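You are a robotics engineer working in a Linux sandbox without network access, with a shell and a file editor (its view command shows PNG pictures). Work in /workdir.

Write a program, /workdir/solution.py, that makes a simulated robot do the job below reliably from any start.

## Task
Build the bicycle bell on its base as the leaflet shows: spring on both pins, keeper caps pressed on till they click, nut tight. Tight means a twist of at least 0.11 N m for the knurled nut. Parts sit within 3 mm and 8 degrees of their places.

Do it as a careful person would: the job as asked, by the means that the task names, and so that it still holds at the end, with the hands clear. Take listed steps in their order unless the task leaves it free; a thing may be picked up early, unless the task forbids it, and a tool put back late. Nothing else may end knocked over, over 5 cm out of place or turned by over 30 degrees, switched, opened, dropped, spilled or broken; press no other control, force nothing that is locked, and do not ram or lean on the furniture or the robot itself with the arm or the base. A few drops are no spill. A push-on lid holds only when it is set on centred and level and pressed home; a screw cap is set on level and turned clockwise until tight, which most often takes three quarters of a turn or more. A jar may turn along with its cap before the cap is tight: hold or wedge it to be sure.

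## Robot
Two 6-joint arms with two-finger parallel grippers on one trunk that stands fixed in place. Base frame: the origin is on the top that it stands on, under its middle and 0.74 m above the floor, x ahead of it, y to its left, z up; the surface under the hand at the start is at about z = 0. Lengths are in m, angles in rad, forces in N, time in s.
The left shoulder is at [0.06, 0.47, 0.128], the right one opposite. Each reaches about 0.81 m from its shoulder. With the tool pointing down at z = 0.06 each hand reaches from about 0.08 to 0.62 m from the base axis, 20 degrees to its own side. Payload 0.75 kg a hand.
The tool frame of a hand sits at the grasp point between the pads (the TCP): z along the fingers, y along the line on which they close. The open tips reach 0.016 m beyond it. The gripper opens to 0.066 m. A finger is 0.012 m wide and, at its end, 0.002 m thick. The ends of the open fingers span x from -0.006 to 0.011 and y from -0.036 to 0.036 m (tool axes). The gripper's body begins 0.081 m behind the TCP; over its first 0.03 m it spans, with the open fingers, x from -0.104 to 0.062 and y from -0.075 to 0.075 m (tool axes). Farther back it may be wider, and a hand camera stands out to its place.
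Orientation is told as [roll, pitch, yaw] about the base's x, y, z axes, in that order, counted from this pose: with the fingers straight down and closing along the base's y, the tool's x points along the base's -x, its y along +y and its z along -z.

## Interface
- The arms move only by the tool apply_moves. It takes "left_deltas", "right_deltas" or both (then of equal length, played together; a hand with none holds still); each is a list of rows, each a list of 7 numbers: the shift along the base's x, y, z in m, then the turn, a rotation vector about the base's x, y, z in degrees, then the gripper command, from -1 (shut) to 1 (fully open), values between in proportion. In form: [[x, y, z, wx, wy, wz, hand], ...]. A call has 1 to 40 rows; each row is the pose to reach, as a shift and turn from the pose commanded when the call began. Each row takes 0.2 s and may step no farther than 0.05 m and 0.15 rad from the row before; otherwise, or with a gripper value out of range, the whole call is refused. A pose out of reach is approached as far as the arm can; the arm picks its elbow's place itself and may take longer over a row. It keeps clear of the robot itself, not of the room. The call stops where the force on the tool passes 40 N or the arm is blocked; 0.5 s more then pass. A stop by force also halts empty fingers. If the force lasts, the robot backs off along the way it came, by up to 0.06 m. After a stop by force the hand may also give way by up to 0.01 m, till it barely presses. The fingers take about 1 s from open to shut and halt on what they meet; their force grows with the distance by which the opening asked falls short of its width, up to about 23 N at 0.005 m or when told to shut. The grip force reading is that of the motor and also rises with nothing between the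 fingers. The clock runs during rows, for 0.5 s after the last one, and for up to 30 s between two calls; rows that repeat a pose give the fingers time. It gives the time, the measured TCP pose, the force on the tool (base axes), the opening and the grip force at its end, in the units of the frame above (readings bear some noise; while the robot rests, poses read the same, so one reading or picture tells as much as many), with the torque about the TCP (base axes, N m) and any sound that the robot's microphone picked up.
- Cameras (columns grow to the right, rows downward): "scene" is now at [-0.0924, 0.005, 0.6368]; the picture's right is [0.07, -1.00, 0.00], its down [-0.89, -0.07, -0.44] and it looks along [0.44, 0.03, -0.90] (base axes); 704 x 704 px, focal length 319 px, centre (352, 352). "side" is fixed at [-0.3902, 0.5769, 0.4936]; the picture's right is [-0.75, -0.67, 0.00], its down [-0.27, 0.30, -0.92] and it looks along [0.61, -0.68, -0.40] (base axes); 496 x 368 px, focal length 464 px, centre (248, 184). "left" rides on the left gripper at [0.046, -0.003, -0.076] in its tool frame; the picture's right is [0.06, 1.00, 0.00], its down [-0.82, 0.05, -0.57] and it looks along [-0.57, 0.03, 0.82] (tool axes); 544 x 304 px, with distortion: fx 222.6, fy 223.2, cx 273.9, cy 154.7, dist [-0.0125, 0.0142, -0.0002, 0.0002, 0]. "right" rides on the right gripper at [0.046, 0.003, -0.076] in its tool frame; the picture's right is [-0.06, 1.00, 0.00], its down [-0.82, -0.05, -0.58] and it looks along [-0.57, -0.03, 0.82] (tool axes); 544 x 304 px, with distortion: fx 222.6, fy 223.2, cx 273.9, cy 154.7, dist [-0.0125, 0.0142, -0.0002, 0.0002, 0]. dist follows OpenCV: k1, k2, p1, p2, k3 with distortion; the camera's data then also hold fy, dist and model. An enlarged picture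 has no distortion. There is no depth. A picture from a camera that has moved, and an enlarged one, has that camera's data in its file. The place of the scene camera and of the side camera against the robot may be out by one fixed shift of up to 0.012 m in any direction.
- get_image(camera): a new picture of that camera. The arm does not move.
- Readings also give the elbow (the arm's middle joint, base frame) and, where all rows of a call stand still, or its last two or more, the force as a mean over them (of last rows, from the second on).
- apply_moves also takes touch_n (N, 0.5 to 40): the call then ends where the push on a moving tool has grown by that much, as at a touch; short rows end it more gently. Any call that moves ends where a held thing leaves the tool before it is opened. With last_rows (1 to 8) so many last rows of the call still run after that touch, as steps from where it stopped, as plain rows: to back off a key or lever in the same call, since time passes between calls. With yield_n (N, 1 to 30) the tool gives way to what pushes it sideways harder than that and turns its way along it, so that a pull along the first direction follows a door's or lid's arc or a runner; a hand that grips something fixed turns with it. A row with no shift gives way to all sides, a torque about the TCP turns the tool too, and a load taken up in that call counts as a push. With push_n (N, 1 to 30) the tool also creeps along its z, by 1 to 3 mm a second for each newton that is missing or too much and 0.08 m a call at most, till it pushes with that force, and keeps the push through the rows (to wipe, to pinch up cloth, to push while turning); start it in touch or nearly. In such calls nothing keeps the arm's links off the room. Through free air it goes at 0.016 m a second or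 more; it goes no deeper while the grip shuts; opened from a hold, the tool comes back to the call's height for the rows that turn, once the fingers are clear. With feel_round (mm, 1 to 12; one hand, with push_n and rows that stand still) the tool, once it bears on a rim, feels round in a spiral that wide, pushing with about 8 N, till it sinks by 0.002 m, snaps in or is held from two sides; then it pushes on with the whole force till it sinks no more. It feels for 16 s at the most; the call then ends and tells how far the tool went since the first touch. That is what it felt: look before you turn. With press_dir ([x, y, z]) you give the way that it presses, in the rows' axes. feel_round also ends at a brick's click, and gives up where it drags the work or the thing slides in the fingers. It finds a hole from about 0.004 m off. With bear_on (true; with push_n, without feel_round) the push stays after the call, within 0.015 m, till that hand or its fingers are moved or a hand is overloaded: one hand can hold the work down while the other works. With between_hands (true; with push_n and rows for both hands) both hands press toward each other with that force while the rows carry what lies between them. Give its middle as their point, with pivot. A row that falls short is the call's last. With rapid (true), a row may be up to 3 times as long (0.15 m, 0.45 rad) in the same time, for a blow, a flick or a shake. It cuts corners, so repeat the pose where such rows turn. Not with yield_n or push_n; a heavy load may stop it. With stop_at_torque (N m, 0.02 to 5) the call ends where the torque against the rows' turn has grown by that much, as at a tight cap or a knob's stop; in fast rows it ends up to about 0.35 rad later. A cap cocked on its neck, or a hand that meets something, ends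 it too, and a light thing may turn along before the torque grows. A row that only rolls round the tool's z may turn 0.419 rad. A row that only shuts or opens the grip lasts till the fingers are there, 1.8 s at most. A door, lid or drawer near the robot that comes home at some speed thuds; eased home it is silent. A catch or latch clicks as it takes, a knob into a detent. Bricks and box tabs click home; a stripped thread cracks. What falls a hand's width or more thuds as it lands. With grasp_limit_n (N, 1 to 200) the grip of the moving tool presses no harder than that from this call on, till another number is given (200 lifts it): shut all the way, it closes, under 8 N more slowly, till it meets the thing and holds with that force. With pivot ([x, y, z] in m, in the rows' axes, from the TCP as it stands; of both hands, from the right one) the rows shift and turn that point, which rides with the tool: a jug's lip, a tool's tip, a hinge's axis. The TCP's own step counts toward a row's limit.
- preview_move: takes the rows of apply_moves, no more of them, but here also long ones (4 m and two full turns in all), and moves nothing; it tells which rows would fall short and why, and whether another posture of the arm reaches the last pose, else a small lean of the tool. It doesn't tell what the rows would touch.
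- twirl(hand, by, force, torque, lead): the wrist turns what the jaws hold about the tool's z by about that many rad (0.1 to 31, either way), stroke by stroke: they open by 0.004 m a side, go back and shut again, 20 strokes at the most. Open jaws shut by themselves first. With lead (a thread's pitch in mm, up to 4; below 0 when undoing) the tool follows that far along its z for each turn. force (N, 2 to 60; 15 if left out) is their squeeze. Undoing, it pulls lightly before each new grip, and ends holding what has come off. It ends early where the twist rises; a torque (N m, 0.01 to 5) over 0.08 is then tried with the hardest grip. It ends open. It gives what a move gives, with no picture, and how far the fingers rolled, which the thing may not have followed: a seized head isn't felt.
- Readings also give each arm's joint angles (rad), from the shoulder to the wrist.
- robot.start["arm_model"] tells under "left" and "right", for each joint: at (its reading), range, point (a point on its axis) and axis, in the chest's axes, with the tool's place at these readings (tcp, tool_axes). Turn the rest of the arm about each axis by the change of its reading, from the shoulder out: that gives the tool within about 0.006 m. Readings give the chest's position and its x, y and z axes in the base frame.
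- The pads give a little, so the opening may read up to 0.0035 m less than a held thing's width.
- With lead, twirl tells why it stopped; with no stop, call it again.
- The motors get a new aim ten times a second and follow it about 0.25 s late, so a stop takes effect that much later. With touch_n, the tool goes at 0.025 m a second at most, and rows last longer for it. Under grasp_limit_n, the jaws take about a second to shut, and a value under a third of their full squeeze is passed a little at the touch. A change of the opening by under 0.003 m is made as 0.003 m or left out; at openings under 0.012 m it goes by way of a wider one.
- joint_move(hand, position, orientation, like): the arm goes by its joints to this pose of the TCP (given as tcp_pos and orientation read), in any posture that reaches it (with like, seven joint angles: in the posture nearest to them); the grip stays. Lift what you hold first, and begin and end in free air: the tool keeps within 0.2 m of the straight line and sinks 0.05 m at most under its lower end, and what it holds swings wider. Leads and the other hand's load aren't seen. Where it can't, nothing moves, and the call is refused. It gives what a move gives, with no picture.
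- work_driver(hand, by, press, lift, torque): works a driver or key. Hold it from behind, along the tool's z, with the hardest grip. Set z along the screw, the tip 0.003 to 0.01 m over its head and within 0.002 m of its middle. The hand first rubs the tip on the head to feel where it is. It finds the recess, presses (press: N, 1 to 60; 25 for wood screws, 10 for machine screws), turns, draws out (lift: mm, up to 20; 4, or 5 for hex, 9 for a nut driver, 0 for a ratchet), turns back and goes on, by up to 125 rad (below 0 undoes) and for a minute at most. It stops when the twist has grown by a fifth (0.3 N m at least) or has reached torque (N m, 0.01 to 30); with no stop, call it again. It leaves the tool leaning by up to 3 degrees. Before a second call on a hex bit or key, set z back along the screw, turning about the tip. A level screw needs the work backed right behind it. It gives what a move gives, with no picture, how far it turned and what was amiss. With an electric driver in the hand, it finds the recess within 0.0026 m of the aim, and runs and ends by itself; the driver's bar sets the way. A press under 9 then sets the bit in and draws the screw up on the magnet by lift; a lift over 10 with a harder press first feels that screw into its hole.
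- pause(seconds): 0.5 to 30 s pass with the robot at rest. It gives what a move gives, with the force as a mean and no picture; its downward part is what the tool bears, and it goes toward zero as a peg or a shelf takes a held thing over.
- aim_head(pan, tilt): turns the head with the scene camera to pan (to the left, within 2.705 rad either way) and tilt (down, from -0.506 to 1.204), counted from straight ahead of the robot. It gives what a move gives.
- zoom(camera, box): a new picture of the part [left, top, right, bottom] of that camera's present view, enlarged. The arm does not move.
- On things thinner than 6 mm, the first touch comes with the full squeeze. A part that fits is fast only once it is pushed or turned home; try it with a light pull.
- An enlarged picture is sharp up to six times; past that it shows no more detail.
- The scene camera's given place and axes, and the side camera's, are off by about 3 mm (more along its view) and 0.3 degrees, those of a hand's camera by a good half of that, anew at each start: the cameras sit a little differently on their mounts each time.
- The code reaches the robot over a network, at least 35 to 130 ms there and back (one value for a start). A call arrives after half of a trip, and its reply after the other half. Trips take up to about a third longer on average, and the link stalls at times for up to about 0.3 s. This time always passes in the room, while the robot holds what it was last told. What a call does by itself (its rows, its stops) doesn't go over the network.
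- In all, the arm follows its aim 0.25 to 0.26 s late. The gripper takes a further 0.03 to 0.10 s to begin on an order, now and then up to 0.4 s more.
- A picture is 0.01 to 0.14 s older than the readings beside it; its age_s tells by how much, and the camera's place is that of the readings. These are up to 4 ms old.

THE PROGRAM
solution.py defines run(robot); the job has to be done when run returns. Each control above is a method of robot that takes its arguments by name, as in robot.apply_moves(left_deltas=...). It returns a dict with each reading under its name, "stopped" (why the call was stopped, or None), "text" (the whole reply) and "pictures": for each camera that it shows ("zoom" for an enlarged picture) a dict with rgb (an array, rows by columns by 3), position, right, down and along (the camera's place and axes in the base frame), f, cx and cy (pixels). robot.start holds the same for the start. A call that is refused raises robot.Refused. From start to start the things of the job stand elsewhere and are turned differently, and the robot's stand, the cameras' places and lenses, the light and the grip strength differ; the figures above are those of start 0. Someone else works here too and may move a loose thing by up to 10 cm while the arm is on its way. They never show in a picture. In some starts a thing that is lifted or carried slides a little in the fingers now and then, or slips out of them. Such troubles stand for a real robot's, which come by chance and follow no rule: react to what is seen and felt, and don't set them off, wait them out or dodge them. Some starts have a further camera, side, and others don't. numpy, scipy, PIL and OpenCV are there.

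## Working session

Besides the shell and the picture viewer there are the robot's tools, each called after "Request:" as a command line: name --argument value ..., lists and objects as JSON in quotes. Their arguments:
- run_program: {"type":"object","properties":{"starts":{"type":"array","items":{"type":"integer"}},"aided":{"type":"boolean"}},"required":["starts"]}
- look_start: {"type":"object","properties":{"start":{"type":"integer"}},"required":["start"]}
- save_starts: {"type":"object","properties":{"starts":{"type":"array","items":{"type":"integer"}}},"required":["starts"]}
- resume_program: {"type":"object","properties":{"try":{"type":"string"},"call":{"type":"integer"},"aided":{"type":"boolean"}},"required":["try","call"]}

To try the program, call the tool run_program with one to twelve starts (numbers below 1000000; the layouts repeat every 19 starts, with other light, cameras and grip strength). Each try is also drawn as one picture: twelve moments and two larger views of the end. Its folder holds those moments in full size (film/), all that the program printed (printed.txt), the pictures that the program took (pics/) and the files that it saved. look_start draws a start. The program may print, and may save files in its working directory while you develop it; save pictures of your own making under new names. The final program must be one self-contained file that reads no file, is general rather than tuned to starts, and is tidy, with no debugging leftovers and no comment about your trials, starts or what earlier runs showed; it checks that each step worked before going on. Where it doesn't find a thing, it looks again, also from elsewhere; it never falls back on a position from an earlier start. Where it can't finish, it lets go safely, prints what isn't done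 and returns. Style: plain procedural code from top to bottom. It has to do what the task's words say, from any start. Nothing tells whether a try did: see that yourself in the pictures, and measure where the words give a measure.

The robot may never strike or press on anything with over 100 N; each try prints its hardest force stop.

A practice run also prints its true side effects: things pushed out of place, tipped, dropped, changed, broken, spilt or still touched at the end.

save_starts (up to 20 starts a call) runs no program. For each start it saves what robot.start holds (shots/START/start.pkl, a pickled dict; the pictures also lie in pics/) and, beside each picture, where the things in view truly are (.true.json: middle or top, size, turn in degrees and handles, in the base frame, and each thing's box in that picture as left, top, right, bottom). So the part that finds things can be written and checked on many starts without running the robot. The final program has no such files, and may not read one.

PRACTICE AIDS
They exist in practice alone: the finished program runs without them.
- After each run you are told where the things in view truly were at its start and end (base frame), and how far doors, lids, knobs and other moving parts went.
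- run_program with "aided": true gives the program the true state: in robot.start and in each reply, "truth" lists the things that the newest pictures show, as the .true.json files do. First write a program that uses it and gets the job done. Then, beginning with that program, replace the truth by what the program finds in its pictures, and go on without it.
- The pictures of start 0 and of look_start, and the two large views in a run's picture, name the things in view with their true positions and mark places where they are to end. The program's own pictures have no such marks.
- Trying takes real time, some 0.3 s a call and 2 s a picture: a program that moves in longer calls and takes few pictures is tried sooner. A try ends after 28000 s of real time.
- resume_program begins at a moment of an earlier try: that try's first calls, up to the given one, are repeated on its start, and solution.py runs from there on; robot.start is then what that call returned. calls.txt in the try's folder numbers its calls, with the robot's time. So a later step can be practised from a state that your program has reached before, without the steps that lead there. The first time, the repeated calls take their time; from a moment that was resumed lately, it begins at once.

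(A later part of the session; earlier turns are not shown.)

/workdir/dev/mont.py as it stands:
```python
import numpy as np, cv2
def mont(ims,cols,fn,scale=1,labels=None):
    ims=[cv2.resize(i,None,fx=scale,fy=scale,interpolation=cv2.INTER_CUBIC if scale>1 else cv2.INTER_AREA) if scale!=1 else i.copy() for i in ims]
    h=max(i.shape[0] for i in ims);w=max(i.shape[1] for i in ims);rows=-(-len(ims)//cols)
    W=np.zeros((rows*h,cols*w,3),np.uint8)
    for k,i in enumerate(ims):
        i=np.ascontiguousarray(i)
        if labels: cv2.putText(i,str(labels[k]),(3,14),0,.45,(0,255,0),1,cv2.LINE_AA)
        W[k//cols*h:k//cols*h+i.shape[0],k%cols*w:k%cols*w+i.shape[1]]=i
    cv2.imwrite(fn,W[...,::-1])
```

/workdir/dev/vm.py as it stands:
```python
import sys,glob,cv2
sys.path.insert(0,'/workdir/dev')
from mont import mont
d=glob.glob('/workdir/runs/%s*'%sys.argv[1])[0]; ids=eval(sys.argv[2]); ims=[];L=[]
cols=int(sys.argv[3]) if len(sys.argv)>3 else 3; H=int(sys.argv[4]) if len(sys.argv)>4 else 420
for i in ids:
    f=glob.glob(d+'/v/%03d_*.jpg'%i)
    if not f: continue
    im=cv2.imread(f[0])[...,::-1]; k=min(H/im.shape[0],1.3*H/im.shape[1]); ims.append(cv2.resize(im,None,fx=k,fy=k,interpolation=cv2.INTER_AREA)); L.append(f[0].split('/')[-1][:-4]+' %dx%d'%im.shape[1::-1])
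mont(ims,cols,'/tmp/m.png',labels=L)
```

```bash
cd /workdir; grep -n 'MISHAP\|== \|identify \|####' runs/043_start102/dbg.txt | cut -c1-150 | sed -n 8,75p
```

```text
41:== plan lever left 12.0
128:#### checkpoint 100 spring t=137
129:== plan spring left 36.0
167:MISHAP spring stopped in row 9 (left hand): the held thing left the tool; the commanded pose is now the measured one
168:#### checkpoint 135 spring t=167
184:  identify spring scene [141. 168.  17.] 89 0.03 | true [189.  74.  84.] 90
186:  identify spring scene [137. 166.  25.] 4 0.03 | true [189.  74.  84.] 90
188:  identify spring scene [193.  72.  81.] 64 0.54 | true [189.  74.  84.] 90
190:  identify spring scene [ 560. -477.    7.] 75 0.24 | true [189.  74.  84.] 90
199:  identify spring left [186.  80.  85.] 88 0.09 | true [189.  74.  84.] 90
201:  identify spring left [161.  55.  81.] 42 0.03 | true [189.  74.  84.] 90
203:  identify spring left [161.  66. 102.] 13 0.04 | true [189.  74.  84.] 90
208:  identify spring left [188.  76.  85.] 80 0.1 | true [189.  74.  84.] 90
213:  identify spring left [194.  73.  81.] 53 0.1 | true [189.  74.  84.] 90
214:MISHAP spring what was taken for it is something else
215:#### checkpoint 173 spring t=229
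216:== centre left 0.0
270:  identify spring scene [141. 168.  17.] 50 0.03 | true [189.  74.  84.] 90
272:  identify spring scene [141. 168.  17.] 52 0.03 | true [189.  74.  84.] 90
274:  identify spring scene [ 559. -485.    3.] 43 0.16 | true [189.  74.  84.] 90
283:  identify spring left [191.  77.  81.] 56 0.04 | true [189.  74.  84.] 90
285:  identify spring left [174.  51.  87.] 51 0.03 | true [189.  74.  84.] 90
287:  identify spring left [165. 127.  87.] 45 0.0 | true [189.  74.  84.] 90
292:  identify spring left [127. 163.  18.] 0 0.0 | true [189.  74.  84.] 90
301:  identify spring right [161. 105.  88.] 47 0.02 | true [189.  74.  84.] 90
303:  identify spring right [131.  -1.   9.] 58 0.02 | true [189.  74.  84.] 90
305:  identify spring right [147.  92.  90.] 46 0.04 | true [189.  74.  84.] 90
311:  identify spring left [143. 162.  17.] 55 0.02 | true [189.  74.  84.] 90
320:  identify spring left [189.  71.  81.] 53 0.42 | true [189.  74.  84.] 90
322:  identify spring left [195.  55.  90.] 9 0.03 | true [189.  74.  84.] 90
324:  identify spring left [194.  83.  81.] 9 0.06 | true [189.  74.  84.] 90
333:  identify spring left [193.  72.  81.] 76 0.57 | true [189.  74.  84.] 90
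335:  identify spring left [147.  56.  94.] 3 0.03 | true [189.  74.  84.] 90
337:  identify spring left [199.  69.  81.] 61 0.16 | true [189.  74.  84.] 90
342:  identify spring left [179.  83.  81.] 86 0.07 | true [189.  74.  84.] 90
347:  identify spring left [197.  71.  81.] 45 0.12 | true [189.  74.  84.] 90
348:MISHAP spring what was taken for it is something else
349:#### checkpoint 286 spring t=389
365:  identify spring scene [141. 168.  17.] 89 0.03 | true [189.  74.  84.] 90
367:  identify spring scene [141. 168.  17.] 89 0.03 | true [189.  74.  84.] 90
369:  identify spring scene [ 559. -471.    8.] 71 0.38 | true [189.  74.  84.] 90
378:  identify spring left [185.  79.  81.] 40 0.12 | true [189.  74.  84.] 90
380:  identify spring left [160.  58.  81.] 47 0.03 | true [189.  74.  84.] 90
382:  identify spring left [138.  88.  81.] 33 0.01 | true [189.  74.  84.] 90
387:  identify spring left [126. 164.  19.] 0 0.0 | true [189.  74.  84.] 90
396:  identify spring right [154.  92.  81.] 58 0.01 | true [189.  74.  84.] 90
398:  identify spring right [131.  -1.   9.] 64 0.02 | true [189.  74.  84.] 90
400:  identify spring right [147.  93.  89.] 47 0.03 | true [189.  74.  84.] 90
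406:  identify spring left [143. 162.  17.] 57 0.02 | true [189.  74.  84.] 90
415:  identify spring left [191.  71.  81.] 65 0.52 | true [189.  74.  84.] 90
417:  identify spring left [197.  63.  85.] 88 0.03 | true [189.  74.  84.] 90
419:  identify spring left [194.  83.  81.] 8 0.07 | true [189.  74.  84.] 90
424:  identify spring left [192.  74.  81.] 43 0.03 | true [189.  74.  84.] 90
429:  identify spring left [193.  75.  85.] 58 0.08 | true [189.  74.  84.] 90
430:MISHAP spring what was taken for it is something else
431:#### checkpoint 352 spring t=495
447:  identify spring scene [141. 168.  17.] 46 0.02 | true [189.  74.  84.] 90
449:  identify spring scene [141. 168.  17.] 53 0.03 | true [189.  74.  84.] 90
451:  identify spring scene [ 559. -483.    3.] 43 0.12 | true [189.  74.  84.] 90
460:  identify spring left [188.  75.  81.] 51 0.07 | true [189.  74.  84.] 90
462:  identify spring left [161.  59.  81.] 54 0.02 | true [189.  74.  84.] 90
464:  identify spring left [134.  82.  85.] 89 0.02 | true [189.  74.  84.] 90
469:  identify spring left [125. 181.  25.] 0 0.0 | true [189.  74.  84.] 90
478:  identify spring right [159. 107.  81.] 4 0.02 | true [189.  74.  84.] 90
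480:  identify spring right [131.   5.   9.] 27 0.01 | true [189.  74.  84.] 90
482:  identify spring right [161.  71.  94.] 0 0.03 | true [189.  74.  84.] 90
488:  identify spring left [143. 175.  17.] 80 0.01 | true [189.  74.  84.] 90
497:  identify spring left [190.  71.  81.] 65 0.39 | true [189.  74.  84.] 90
```

```bash
cd /workdir; n=$(grep -n '== plan first cap' runs/043_start107/dbg.txt | head -1 | cut -d: -f1); sed -n "$n,+150p" runs/043_start107/dbg.txt | cut -c1-210
```

```text
== plan first cap right 0.0
  travel right 4 [14. 37. 37.] [14. 37.]
  [v135 cap]
  part first cap 0.86 [ 6.17 -4.17  1.15  0.37  0.02 -0.  ]
   sink 10.9 [  1.02  -0.82 -19.99] [-0.27 -0.1   0.07] F4
   sink 7.0 [  0.26   0.39 -12.89] [-0.29 -0.09  0.07] F4
   sink 5.0 [ 0.78 -0.04 -7.89] [-0.29 -0.09  0.07] F5
   sink 5.0 [-0.53 -0.29 -3.79] [-0.28 -0.1   0.07] F5
   sink 3.8 [-1.02 -0.17  0.11] [-0.29 -0.09 -0.04] F4
  [v136 cap]
  part first cap 0.83 [-1.1  -0.79  0.76  0.01  0.44  0.03]
   sink 4.2 [ 0.19  0.34 -7.23] [-0.27  0.35  0.1 ] F5
   sink 3.0 [-0.22  0.27 -4.43] [-0.28  0.35 -0.01] F4
   sink 3.0 [-0.19 -0.27 -1.63] [-0.26  0.34  0.1 ] F5
   sink 1.6 [-0.35  0.33  0.07] [-0.28  0.35 -0.01] F4
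  [v137 cap]
  part first cap 0.82 [-0.38  0.12  0.25  0.02  0.13  0.01]
   sink 4.1 [-0.01  0.21 -7.5 ] [0.22 0.11 0.07] F4
   sink 2.6 [-0.24  0.07 -4.31] [ 0.31 -0.02 -0.06] F5
   sink 2.0 [ 0.47 -0.06 -2.61] [ 0.31 -0.02 -0.06] F4
   sink 2.6 [0.07 0.   0.2 ] [ 0.19  0.   -0.16] F5
  shut 11.1 -0.2 [-0.23 -0.6  -0.69]
  [v138 cap]
  part first cap 0.7 [-0.21 -0.53  0.   -0.07 -0.2   0.05]
   rise [0.99 2.06 3.07] [ 0.53 -0.31 -0.04] [1.2, 0.3, -5.9]
   rise [0.78 0.85 6.37] [ 0.47 -0.3  -0.15] [1.3, 0.1, -5.7]
   rise [ 0.79  0.34 12.27] [ 0.46 -0.35 -0.27] [0.6, 0.9, -6.0]
   rise [ 0.14  0.14 21.18] [ 0.45 -0.47 -0.04] [0.1, 1.3, -6.0]
   rise [ 0.13 -0.07 35.08] [ 0.44 -0.46 -0.27] [0.6, -0.8, -5.8]
  [v139 cap]
  part first cap 0.68 [-0.24 -0.08 -0.14  0.03  0.05 -0.  ]
  travel right 4 [30. 32. 17.] [30. 17.]
  [v140 cap]
  part first cap 0.69 [-0.58  0.06  0.31  0.06  0.39 -0.  ]
  [v141 fixed]
  fixed 0.47 [-4.82 -0.77  0.49  0.78  0.88 -0.92] [-7.4   0.07  4.7 ] [ 4.67 -0.87 -1.65]
  [v142 fixed]
  fixed 0.58 [ 0.05 -0.07  0.29 -1.02 -0.82 -0.43] [-4.7   2.49  3.99] [ 3.55 -0.5  -0.74]
  [v143 rotor]
  part rotor 0.65 [ 0.11 -0.26  0.28 -0.21 -0.14  0.4 ]
  at [ 0.91 -1.91 83.45 -1.67  0.26  1.5 ]
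   sink 10.0 [ -3.27   0.86 -31.37] [ 1.52 -0.63  0.4 ] F4
   sink 5.4 [ -0.45   0.69 -25.2 ] [ 0.7  -0.28  0.44] F4
   sink 4.3 [ -0.47   0.16 -19.83] [ 0.29 -0.18  0.24] F5
   sink 3.4 [  0.64  -0.12 -17.54] [-0.02 -0.13  0.03] F4
   sink 3.0 [  0.21   0.03 -14.25] [-0.15 -0.07 -0.13] F3
   sink 2.5 [  0.04   0.17 -13.05] [-0.15 -0.07 -0.13] F4
   sink 2.5 [ -0.05   0.02 -11.26] [-0.26 -0.08 -0.13] F3
   sink 2.5 [ 0.1   0.19 -9.46] [-0.27 -0.07 -0.18] F3
   sink 2.5 [ 0.01  0.15 -6.46] [-0.27 -0.07 -0.18] F3
   sink 3.2 [-0.08  0.25 -3.66] [-0.38 -0.02 -0.18] F3
   sink 1.8 [ 0.27  0.05 -0.66] [-0.26 -0.07 -0.18] F3
  [v144 cap]
  part first cap 0.69 [-0.03 -0.43 -0.3  -0.03 -0.08  0.03]
  [v145 fixed]
  fixed 0.51 [ 0.92 -1.32 -0.67 -0.05  0.12  0.48] [-3.15  0.44  3.99] [ 4.72 -1.07 -0.3 ]
  [v146 rotor]
  part rotor 0.3 [ 0.4   0.61  0.69 -1.22 -1.28  0.22]
  [v147 rotor]
  part rotor 0.56 [-0.03 -0.18 -0.04  0.42 -0.21 90.  ]
  at [ 19.57  22.82  26.71   0.33   0.12 -90.27]
   sink 4.3 [-8.72  0.64 -8.19] [-3.97 -3.09 27.49] F2
   sink 3.0 [-4.27  1.94 -7.03] [-3.33 -1.48  8.06] F-2
   sink 3.0 [-1.14  1.08 -2.45] [-2.81 -1.72  7.99] F1
   sink 2.4 [-0.16  0.08 -0.55] [-2.75 -1.72  7.87] F2
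  [v148 cap]
  part first cap 0.69 [-0.58  0.03 -0.25  0.23 -0.02  0.01]
  [v149 fixed]
  fixed 0.54 [ 2.03 -1.37 -1.43 -0.11 -0.13  0.56] [-4.05  1.71  4.67] [ 4.63 -1.18 -0.77]
  at [-2.29  1.54 16.29  3.09  1.85 -8.43]
   sink 4.1 [  1.21   2.23 -13.05] [-2.17 -0.05  2.86] F-3
   sink 4.6 [  2.02  -2.12 -16.26] [-1.77 -0.03  0.57] F-4
   sink 5.7 [  0.34   0.23 -12.67] [-0.58  0.26 -0.11] F-4
   sink 4.4 [  0.19   0.37 -10.18] [-0.23  0.22 -0.06] F0
   sink 3.6 [-1.58  0.04 -8.76] [-0.7   0.42  0.01] F3
   sink 3.1 [-1.54  0.02 -5.77] [-0.35  0.32 -0.05] F2
   sink 2.0 [-0.8  -0.15 -3.88] [-0.29  0.21 -0.06] F3
   sink 0.0 [-0.13 -0.11 -2.69] [-0.17  0.16 -0.01] F3
   sink 2.7 [-0.08 -0.17 -1.69] [-0.12  0.23 -0.12] F3
   sink 1.7 [ 0.6  -0.02  1.71] [-0.17  0.17 -0.12] F4
   sink 2.4 [ 0.24  0.2  -1.18] [-0.3   0.28 -0.11] F2
   sink 1.2 [ 0.33  0.1  -0.79] [-0.18  0.22 -0.12] F3
  short 0.79
  [v150 cap]
  part first cap 0.64 [-0.14  0.21  0.49 -0.01  0.28 -0.01]
  [v151 fixed]
  fixed 0.52 [ 0.68  0.15  1.46  0.06 -0.13  0.84] [-5.96  3.15  6.15] [ 4.79 -1.25 -1.34]
  entered [-0.17 -0.13  1.68]
  seated True [-0.82  0.04  0.27  0.11  0.19 -0.73]
  open True [-0.52 -0.02 -1.09]
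   rise [0.5 0.8 2.9] [ 0. -0. -0.] [-2.4, -3.2, -4.1]
   rise [0.17 0.24 3.91] [-0.18  0.11  0.01] [-0.1, -1.6, -4.0]
   rise [0.17 0.44 6.91] [-0.18  0.11  0.01] [-1.0, -1.7, -4.5]
   rise [ 0.03 -0.54 10.53] [-0.47  0.21 -0.04] [0.0, -1.2, -5.2]
   rise [ 0.63  1.13 19.92] [-0.24  0.22 -0.04] [-1.0, -2.2, -5.1]
   rise [ 0.83  1.87 34.62] [-0.41  0.21 -0.04] [-0.6, -2.3, -3.7]
   rise [ 0.54  1.55 48.33] [-0.47  0.21  0.02] [-0.1, -0.2, -4.2]
  [v152 fixed]
  fixed 0.47 [-0.2   0.56  0.51  0.07  0.29 -0.96] [-6.55  3.3   4.73] [ 4.88 -1.19 -2.18]
  [v153 fixed]
  fixed 0.6 [ 0.08 -0.1  -0.42  0.   -0.23  0.  ] [-6.79  2.54  4.13] [ 4.6  -1.2  -1.22]
  [v154 rotor]
  part rotor 0.31 [-0.33 -0.3   0.3  -0.04 -0.03 -0.16]
  [v155 rotor]
  part rotor 0.51 [ -0.18  -0.37   0.4   -0.01  -0.38 -89.45]
  [v156 cap]
  part first cap 0.0 [0. 0. 0. 0. 0. 0.]
  [v157 cap]
  part first cap 0.0 [0. 0. 0. 0. 0. 0.]
  TRUTH bell yaw -90.5 lever [0.26, 0.02] z[0.078, 0.095] y-85 t0; spring [0.252, -0.011] z[0.078, 0.084] y-94 t0; gear [0.291, -0.01] z[0.078, 0.087] y-90 t0; rotor [0.27, -0.01] z[0.078, 0.104] y-86 t0; ring 
  travel right 4 [24. 51. 32.] [24. 32.]
  [v158 around]
  around 0.51 1133 [-1.67  0.71 -0.76 -0.2   0.43 -0.68]
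  [v159 fixed]
  fixed 0.49 [-0.43 -0.35 -0.81 -0.17  0.14  0.59] [-3.94  2.37  5.39] [ 4.52 -1.45 -0.53]
  [v160 fixed]
  fixed 0.67 [-0.08 -0.06 -1.7   0.07 -0.21 -0.07] [-3.84  2.19  6.24] [ 4.46 -1.68 -1.11]
  [v161 rotor]
  part rotor 0.26 [-1.24 -0.31 -0.13  0.36  2.55  4.5 ]
  [v162 rotor]
  part rotor 0.27 [-1.15 -0.35 -0.29  0.22  2.36  4.57]
  [v163 cap]
  part first cap 0.14 [-1.73 -0.48 -0.39 -0.01  0.22 -0.  ]
  [v164 cap]
  part first cap 0.14 [-1.54 -0.46 -3.19  0.31 -1.35  0.02]
MISHAP first cap it does not sit at its place
#### checkpoint 634 first cap t=646
  travel right 4 [54. 47. 33.] [54. 33.]
  [v165 around]
  around 0.5 1132 [-1.19  3.47  6.    0.67 -0.96 -0.46]
  [v166 fixed]
  fixed 0.51 [-0.11 -0.27  0.1  -0.25  1.25  0.8 ] [-3.46 -2.31  2.49] [ 5.27 -0.52 -0.63]
  [v167 fixed]
  fixed 0.62 [ 0.18 -0.13 -0.49  0.36 -0.55 -0.14] [-5.65 -2.09  1.77] [ 4.19 -1.25 -1.4 ]
  [v168 rotor]
  part rotor 0.56 [-0.11 -0.54  0.25 -0.52 -0.03 -0.84]
  [v169 cap]
  part first cap 0.12 [ 2.1  -1.47  0.02  0.35  0.21  0.02]
  [v170 cap]
  part first cap 0.15 [-1.94 -1.67  8.62  0.66 -1.83 -0.06]
  travel right 4 [ 43.  56. 111.] [ 43. 111.]
  [v171 identify]
  identify first cap scene [ 132. -298.   24.] 0 0.05 | true [ 129. -347.   24.] 0
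  travel right 4 [110.  41.  28.] [110.  28.]
  [v172 around]
  around 0.48 1198 [-1.09  1.55  1.41 -0.14 -0.47 -0.67]
  [v173 fixed]
  fixed 0.55 [ 0.03 -0.22 -0.11  0.1   0.83  0.66] [-4.4 -3.   1.3] [ 5.05 -0.63 -0.63]
  [v174 fixed]
  fixed 0.62 [ 0.07 -0.06 -0.48  0.15 -0.47 -0.18] [-6.15 -2.21  0.95] [ 4.24 -0.88 -1.27]
  [v175 identify]
```

```bash
cd /workdir; python dev/vm.py 043_start107 "[146,147,155,161]" 2 300; cp /tmp/m.png /tmp/m1.png; grep -n 'identify spring left' runs/043_start102/dbg.txt | head -0; sed -n 192,213p runs/043_start102/dbg.txt | grep '\[v' | tr '\n' ' '; sed -n 326,347p runs/043_start102/dbg.txt | grep '\[v' | tr '\n' ' '; grep -h -A1 'part rotor 0.[0-3]' runs/043_*/dbg.txt | grep -c .;  grep -h 'part rotor\|part lever' runs/043_*/dbg.txt | awk '{gsub(/[\[\]]/," "); if ($9>16||$9<-16) print}'
```

```text
  [v45 around]   [v46 fixed]   [v47 fixed]   [v48 identify]   [v49 identify]   [v50 identify]   [v51 around]   [v52 identify]   [v53 around]   [v54 identify]   [v92 around]   [v93 fixed]   [v94 fixed]   [v95 identify]   [v96 identify]   [v97 identify]   [v98 around]   [v99 identify]   [v100 around]   [v101 identify] 13
  part rotor 0.56  -0.03 -0.18 -0.04  0.42 -0.21 90.   
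  part rotor 0.51   -0.18  -0.37   0.4   -0.01  -0.38 -89.45 
```

View /tmp/m1.png

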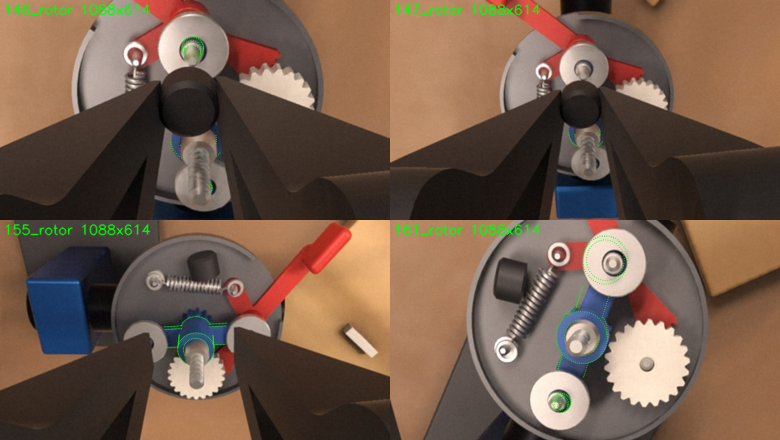

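```bash
cd /workdir; python dev/vm.py 043_start102 "[46,48,52,54,95,99]" 2 300; sed -n 129,167p runs/043_start102/dbg.txt | cut -c1-140 | tail -14; grep -n 'stand was not seen' -B12 runs/043_start102/dbg.txt | head -30 | cut -c1-160
```

```text
  [v33 spring]
  part spring 0.48 [ 0.08 -0.2  -0.17 -0.05 -0.45 -0.02]
   rise [-0.05 -1.48  2.55] [-0.06 -0.24  0.16] [-0.1, -0.4, -5.3]
   rise [-2.96 -1.34  4.53] [-0.15 -0.2  -0.02] [0.7, -0.8, -4.6]
   rise [-5.63 -0.63  7.16] [-0.13 -0.32 -0.02] [0.6, 0.5, -5.5]
   rise [-9.14 -1.49 13.76] [-0.13 -0.32  0.21] [0.0, 0.7, -4.7]
   rise [-17.23  -3.1   24.76] [-0.17 -0.34  0.18] [1.1, 0.9, -6.2]
   rise [-31.28  -6.61  43.51] [-0.16 -0.59  0.14] [0.6, 1.4, -5.2]
   rise [-40.77  -7.71  56.81] [-0.16 -0.6   0.14] [0.4, 0.7, -4.9]
  [v34 spring]
  part spring 0.5 [ 0.03 -0.38 -0.22  0.72  1.99  0.09]
  travel left 4 [23. 28. 20.] [23. 20.]
  REPLY stopped in row 9 (left hand): the held thing left the tool; the commanded pose is now the measured one stopped in row 9 (left hand):
MISHAP spring stopped in row 9 (left hand): the held thing left the tool; the commanded pose is now the measured one
959-  identify spring left [ 60. 194.  17.] 0 0.0 | true [189.  74.  84.] 90
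960-  [v359 identify]
961-  identify spring left [74. -1.  3.] 0 0.0 | true [189.  74.  84.] 90
962-  [v360 identify]
963-  identify spring left [72. 45.  3.] 0 0.0 | true [189.  74.  84.] 90
964-  [v361 identify]
965-  identify spring left [108.  28.   3.] 0 0.0 | true [189.  74.  84.] 90
966-  travel left 4 [70. 68. 80.] [70. 80.]
967-  [v362 around]
968-  around 0.11 1866 [  1.13  -5.92 -11.68   0.05   8.78   0.84]
969-  [v363 fixed]
970-  fixed 0.05 [ 7.48 -8.43 -8.22  0.65 -2.67 -1.99] [ -8.22 -10.25 -36.23] [0.6  0.87 3.33]
971:MISHAP spring the stand was not seen
--
995-  around 0.15 1553 [ 4.08 -7.2   2.06  1.39  1.42 -1.48]
996-  [v374 fixed]
997-  fixed 0.26 [-1.33  0.98  2.81  2.64 -0.52 -1.91] [-11.61 -12.7  -40.5 ] [2.01 0.98 2.76]
998-  [v375 fixed]
999-  fixed 0.2 [0.16 0.2  0.89 0.24 0.56 0.56] [ -9.22  -8.05 -43.38] [ 0.59 -1.28  4.7 ]
1000-MISHAP spring the base was not seen
1001-#### checkpoint 810 spring t=1195
1002-  travel left 4 [ 93. 107.  87.] [93. 87.]
1003-  [v376 around]
1004-  around 0.19 1274 [ 4.34 -3.67 -3.08  0.15  5.54  0.04]
1005-  [v377 fixed]
1006-  fixed 0.19 [ -1.84 -15.75  16.36   3.23   1.44  -0.67] [ -9.22  -8.05 -43.38] [ 0.59 -1.28  4.7 ]
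1007:MISHAP spring the stand was not seen
--
1014-  travel left 4 [77. 92. 78.] [77. 78.]
1015-  [v380 around]
```

View /tmp/m.png

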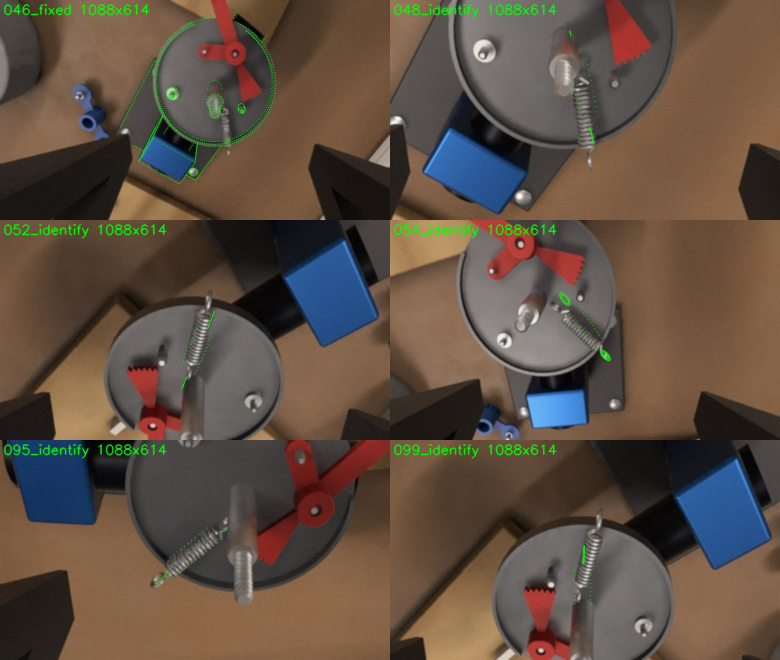

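```bash
cd /workdir; sed -n '/^def spring_shape/,/^def gear/p' src/20_shapes.py; sed -n '/^def add_lathe/,/^def finish/p' src/10_geom.py; grep -n 'around\|  fixed\|identify spring' runs/043_start102/dbg.txt | grep -v '\[v' | awk -F: '$1>800 && $1<972' | grep -v 'identify' | cut -c1-150
```

```text
def spring_shape():
    shape = new_shape(0.4)
    for x in (-SPRING_EYE, SPRING_EYE):
        add_circle(shape, x, 0, 3.2, 0.4)
        add_circle(shape, x, 0, 2.25, 0.4)
        add_solid(shape, np.r_[round_points(x, 0, 3.2, -0.4, 12), round_points(x, 0, 3.2, 0.4, 12)])
    add_tube(shape, 3.03, -11, 11, 0)
    return dict(finish(shape), step=1.8)


def gear_shape():
def add_lathe(shape, x, y, profile):
    """A turned body; the profile lists (radius, height) from the bottom up."""
    for index, (radius, z) in enumerate(profile):
        rises = index + 1 < len(profile) and profile[index + 1][1] > z
        add_circle(shape, x, y, radius, z, -1 if rises else 1)
        if rises:
            upper, top = profile[index + 1]
            shape["cones"].append((np.eye(3), *np.array([x, y, radius, z, upper, top]) * MM))
            add_solid(shape, np.r_[round_points(x, y, radius, z, 16), round_points(x, y, upper, top, 16)])


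def add_tube(shape, radius, start, end, z):
    """A cylinder that lies along x."""
    axes = np.array([[0, 1, 0], [0, 0, 1], [1, 0, 0]], float)
    shape["cones"].append((axes, *np.array([0, z, radius, start, radius, end]) * MM))
    add_solid(shape, np.r_[round_points(0, z, radius, start, 12), round_points(0, z, radius, end, 12)] @ axes)


def add_prism(shape, outline, bottom, top, solid=True, posts=True):
    """An upright prism over a counter-clockwise outline."""
    outline = np.asarray(outline, float)
    for here, there in zip(outline, np.roll(outline, -1, 0)):
        outward = 0.2 * unit(np.array([there[1] - here[1], here[0] - there[0]]))
        add_line(shape, [*here, top], [*there, top], [*outward, -0.2])
        add_line(shape, [*here, bottom], [*there, bottom], [*outward, 0.2])
        if posts:
            add_line(shape, [*here, bottom], [*here, top], [*outward, 0])
    if solid:
        add_solid(shape, [[*corner, z] for corner in outline for z in (bottom, top)])


def add_smooth(shape, profile):
    """A smooth convex turned body, of which only the outline shows."""
    shape["hulls"].append(np.concatenate([round_points(0, 0, r, z, 120) for r, z in profile]) * MM)
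    add_solid(shape, np.concatenate([round_points(0, 0, r - 0.2, z, 16) for r, z in profile[::2]]))


def bar(angle, near, far, half, half_far=None):
    """Outline of a bar that points away from the origin at an angle in degrees."""
    half_far = half if half_far is None else half_far
    corners = np.array([[near, -half], [far, -half_far], [far, half_far], [near, half]])
    return corners @ spun(z=angle)[:2, :2].T


def box(left, right, front, back):
    return [[left, front], [right, front], [right, back], [left, back]]


TEETH = (np.arange(22) + 0.5) * 360 / 22


def teeth(root, tip):
    """Outline of the gear."""
    angles = np.radians(TEETH[:, None] + [-7.2, -1.5, 1.5, 7.2]).ravel()
    return np.tile([root, tip, tip, root], len(TEETH))[:, None] * np.c_[np.cos(angles), np.sin(angles)]


def depth_in(solid, points):
    """How deep each point lies in the solid; negative outside."""
    return -(points @ solid["planes"][:, :3].T + solid["planes"][:, 3]).max(1)


def finish(shape):
808:  around 0.5 2083 [ 0.54  2.48  0.71 -0.37  0.11 -0.33]
810:  fixed 0.44 [-0.28 -0.17 -0.29  0.64 -0.3   0.51] [ 3.98 -1.87 -3.25] [-0.02  0.5   2.3 ]
812:  fixed 0.57 [-0.05  0.05 -0.17 -0.32  0.23 -0.16] [ 4.82 -0.48 -2.94] [-0.49 -0.02  1.79]
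821:  around 0.49 1956 [ 0.2  -0.11 -0.01 -0.64  0.05 -0.42]
826:  around 0.49 1023 [ 3.15 -3.81  1.68  1.03 -0.56 -0.05]
832:  around 0.53 1852 [-1.27 -0.31 -1.96  0.38 -0.05  0.37]
842:  around 0.44 2188 [ 4.67 -0.16  1.83  0.33  0.01 -0.14]
847:  around 0.54 1906 [ 0.5   0.56  0.31 -0.87  0.09 -0.37]
849:  fixed 0.4 [-0.18 -0.17 -0.11  0.7   0.16  0.93] [ 4.18 -1.15 -3.4 ] [0.21 1.01 2.32]
851:  fixed 0.49 [-0.04 -0.13 -0.12 -0.25 -0.07 -0.48] [ 4.08 -0.2  -3.22] [0.12 0.29 1.39]
860:  around 0.43 1164 [ 5.48  1.8   2.27  0.74 -0.24 -0.51]
862:  fixed 0.36 [ 0.4  -0.09 -0.71  0.56 -0.99 -1.22] [-2.1  -2.64 -6.02] [-0.27 -0.11  2.38]
864:  fixed 0.54 [-0.24 -0.07  0.28  0.04  0.57  1.7 ] [-0.76 -2.26 -4.76] [-1.37 -0.42  3.6 ]
873:  around 0.38 1273 [-2.76  3.06  5.61 -1.74  1.06  0.09]
878:  around 0.42 1675 [ 0.12  1.    5.57 -1.39  0.72 -1.1 ]
885:  around 0.4 1343 [ 1.36  1.93  8.15 -0.82  0.63 -0.63]
887:  fixed 0.35 [-0.17 -0.55 -2.42  0.28  1.1   1.26] [ -2.25  -2.2  -15.48] [-0.01  0.05  2.52]
889:  fixed 0.36 [ 1.68  0.24 -1.41  1.16 -1.72  0.14] [ -4.04  -0.76 -13.39] [ 0.97 -0.51  1.26]
905:  around 0.35 821 [12.37 13.27 14.85 -1.96  1.67 -4.77]
907:  fixed 0.25 [-0.11  0.46  1.69 -1.45 -0.83  1.92] [ -9.55  -9.15 -33.52] [1.23 0.13 5.88]
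909:  fixed 0.23 [-0.51  0.01  0.97  0.94 -0.05  0.63] [ -8.64 -11.73 -35.52] [0.94 1.76 3.95]
918:  around 0.11 1666 [-1.4  -0.53  1.46  5.67  1.57 -2.35]
931:  around 0.14 1597 [ 0.43  5.4  -2.4  -9.17  8.16 -4.47]
945:  around 0.53 1851 [-1.01 -0.34 -2.2   0.35  0.05  0.37]
955:  around 0.09 1636 [ 0.48 -6.61 -0.92  7.55 -2.49  3.23]
968:  around 0.11 1866 [  1.13  -5.92 -11.68   0.05   8.78   0.84]
970:  fixed 0.05 [ 7.48 -8.43 -8.22  0.65 -2.67 -1.99] [ -8.22 -10.25 -36.23] [0.6  0.87 3.33]
```

```bash
cd /workdir; sed -n '856,910p' runs/043_start102/dbg.txt | cut -c1-130 | grep -v 'identify spring'; cat runs/043_start1*/dbg.txt runs/03[24]*/dbg.txt 2>/dev/null | grep '^  fixed' | awk '{gsub(/[\[\]]/," "); if ($2>0.5) print $9,$10,$11,$12,$13,$14}' | python -c "
import sys,numpy as np
a=np.loadtxt(sys.stdin);print(len(a));print(np.percentile(a,[0,.5,5,50,95,99.5,100],axis=0).round(1))"
```

```text
  [v314 identify]
  travel left 5 [33. 49. 48. 34.] [33. 34.]
  [v315 around]
  around 0.43 1164 [ 5.48  1.8   2.27  0.74 -0.24 -0.51]
  [v316 fixed]
  fixed 0.36 [ 0.4  -0.09 -0.71  0.56 -0.99 -1.22] [-2.1  -2.64 -6.02] [-0.27 -0.11  2.38]
  [v317 fixed]
  fixed 0.54 [-0.24 -0.07  0.28  0.04  0.57  1.7 ] [-0.76 -2.26 -4.76] [-1.37 -0.42  3.6 ]
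  [v318 identify]
  [v319 identify]
  [v320 identify]
  travel left 5 [34. 49. 48. 35.] [34. 35.]
  [v321 around]
  around 0.38 1273 [-2.76  3.06  5.61 -1.74  1.06  0.09]
  [v322 identify]
  travel left 4 [45. 45. 26.] [45. 26.]
  [v323 around]
  around 0.42 1675 [ 0.12  1.    5.57 -1.39  0.72 -1.1 ]
  [v324 identify]
MISHAP spring what was taken for it is something else
#### checkpoint 721 spring t=1096
  travel left 4 [31. 49. 34.] [31. 34.]
  [v325 around]
  around 0.4 1343 [ 1.36  1.93  8.15 -0.82  0.63 -0.63]
  [v326 fixed]
  fixed 0.35 [-0.17 -0.55 -2.42  0.28  1.1   1.26] [ -2.25  -2.2  -15.48] [-0.01  0.05  2.52]
  [v327 fixed]
  fixed 0.36 [ 1.68  0.24 -1.41  1.16 -1.72  0.14] [ -4.04  -0.76 -13.39] [ 0.97 -0.51  1.26]
  [v328 lever]
  part lever 0.56 [-0.25 -0.1   1.01 -2.32 -1.4   0.57]
  [v329 spring]
  part spring 0.15 [-0.95 -0.27 -0.22 -0.2   0.14  0.86]
  [v330 spring]
  part spring 0.15 [-0.34 -0.4  -1.28 -0.12  0.71  2.6 ]
  travel left 4 [ 44.  64. 107.] [ 44. 107.]
  [v331 identify]
  [v332 identify]
  [v333 identify]
  travel left 4 [98. 65. 45.] [98. 45.]
  [v334 around]
  around 0.35 821 [12.37 13.27 14.85 -1.96  1.67 -4.77]
  [v335 fixed]
  fixed 0.25 [-0.11  0.46  1.69 -1.45 -0.83  1.92] [ -9.55  -9.15 -33.52] [1.23 0.13 5.88]
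  [v336 fixed]
  fixed 0.23 [-0.51  0.01  0.97  0.94 -0.05  0.63] [ -8.64 -11.73 -35.52] [0.94 1.76 3.95]
  [v337 identify]
1866
[[-10.6 -13.2  -8.4  -6.8  -3.4  -6.7]
 [ -9.2 -12.1  -6.6  -5.8  -3.1  -6.4]
 [ -7.4  -8.8  -3.   -3.2  -2.   -4.4]
 [  0.3  -1.2   0.8   0.5   0.   -0.3]
 [  5.6   6.9   6.1   4.7   2.3   2.7]
 [  6.9   8.3   8.7   5.2   3.    3.6]
 [ 10.4   8.8  16.8   5.3   3.4   4.8]]
```

```bash
cd /workdir; python dev/vm.py 043_start102 "[325,326,327,334,335,323]" 2 300; grep -n 'board\|stand ' runs/043_start102/dbg.txt | head -20
```

```text
3:stand 0.47
4:board 3.94 0.43
5:board 2.47 0.29
6:board 4.0 0.51
7:board 3.38 0.1
8:board 2.9 0.04
9:board 2.88 0.12
971:MISHAP spring the stand was not seen
1007:MISHAP spring the stand was not seen
1026:MISHAP spring the stand was not seen
1045:MISHAP spring the stand was not seen
1064:MISHAP spring the stand was not seen
1083:MISHAP spring the stand was not seen
1102:MISHAP spring the stand was not seen
1121:MISHAP spring the stand was not seen
```

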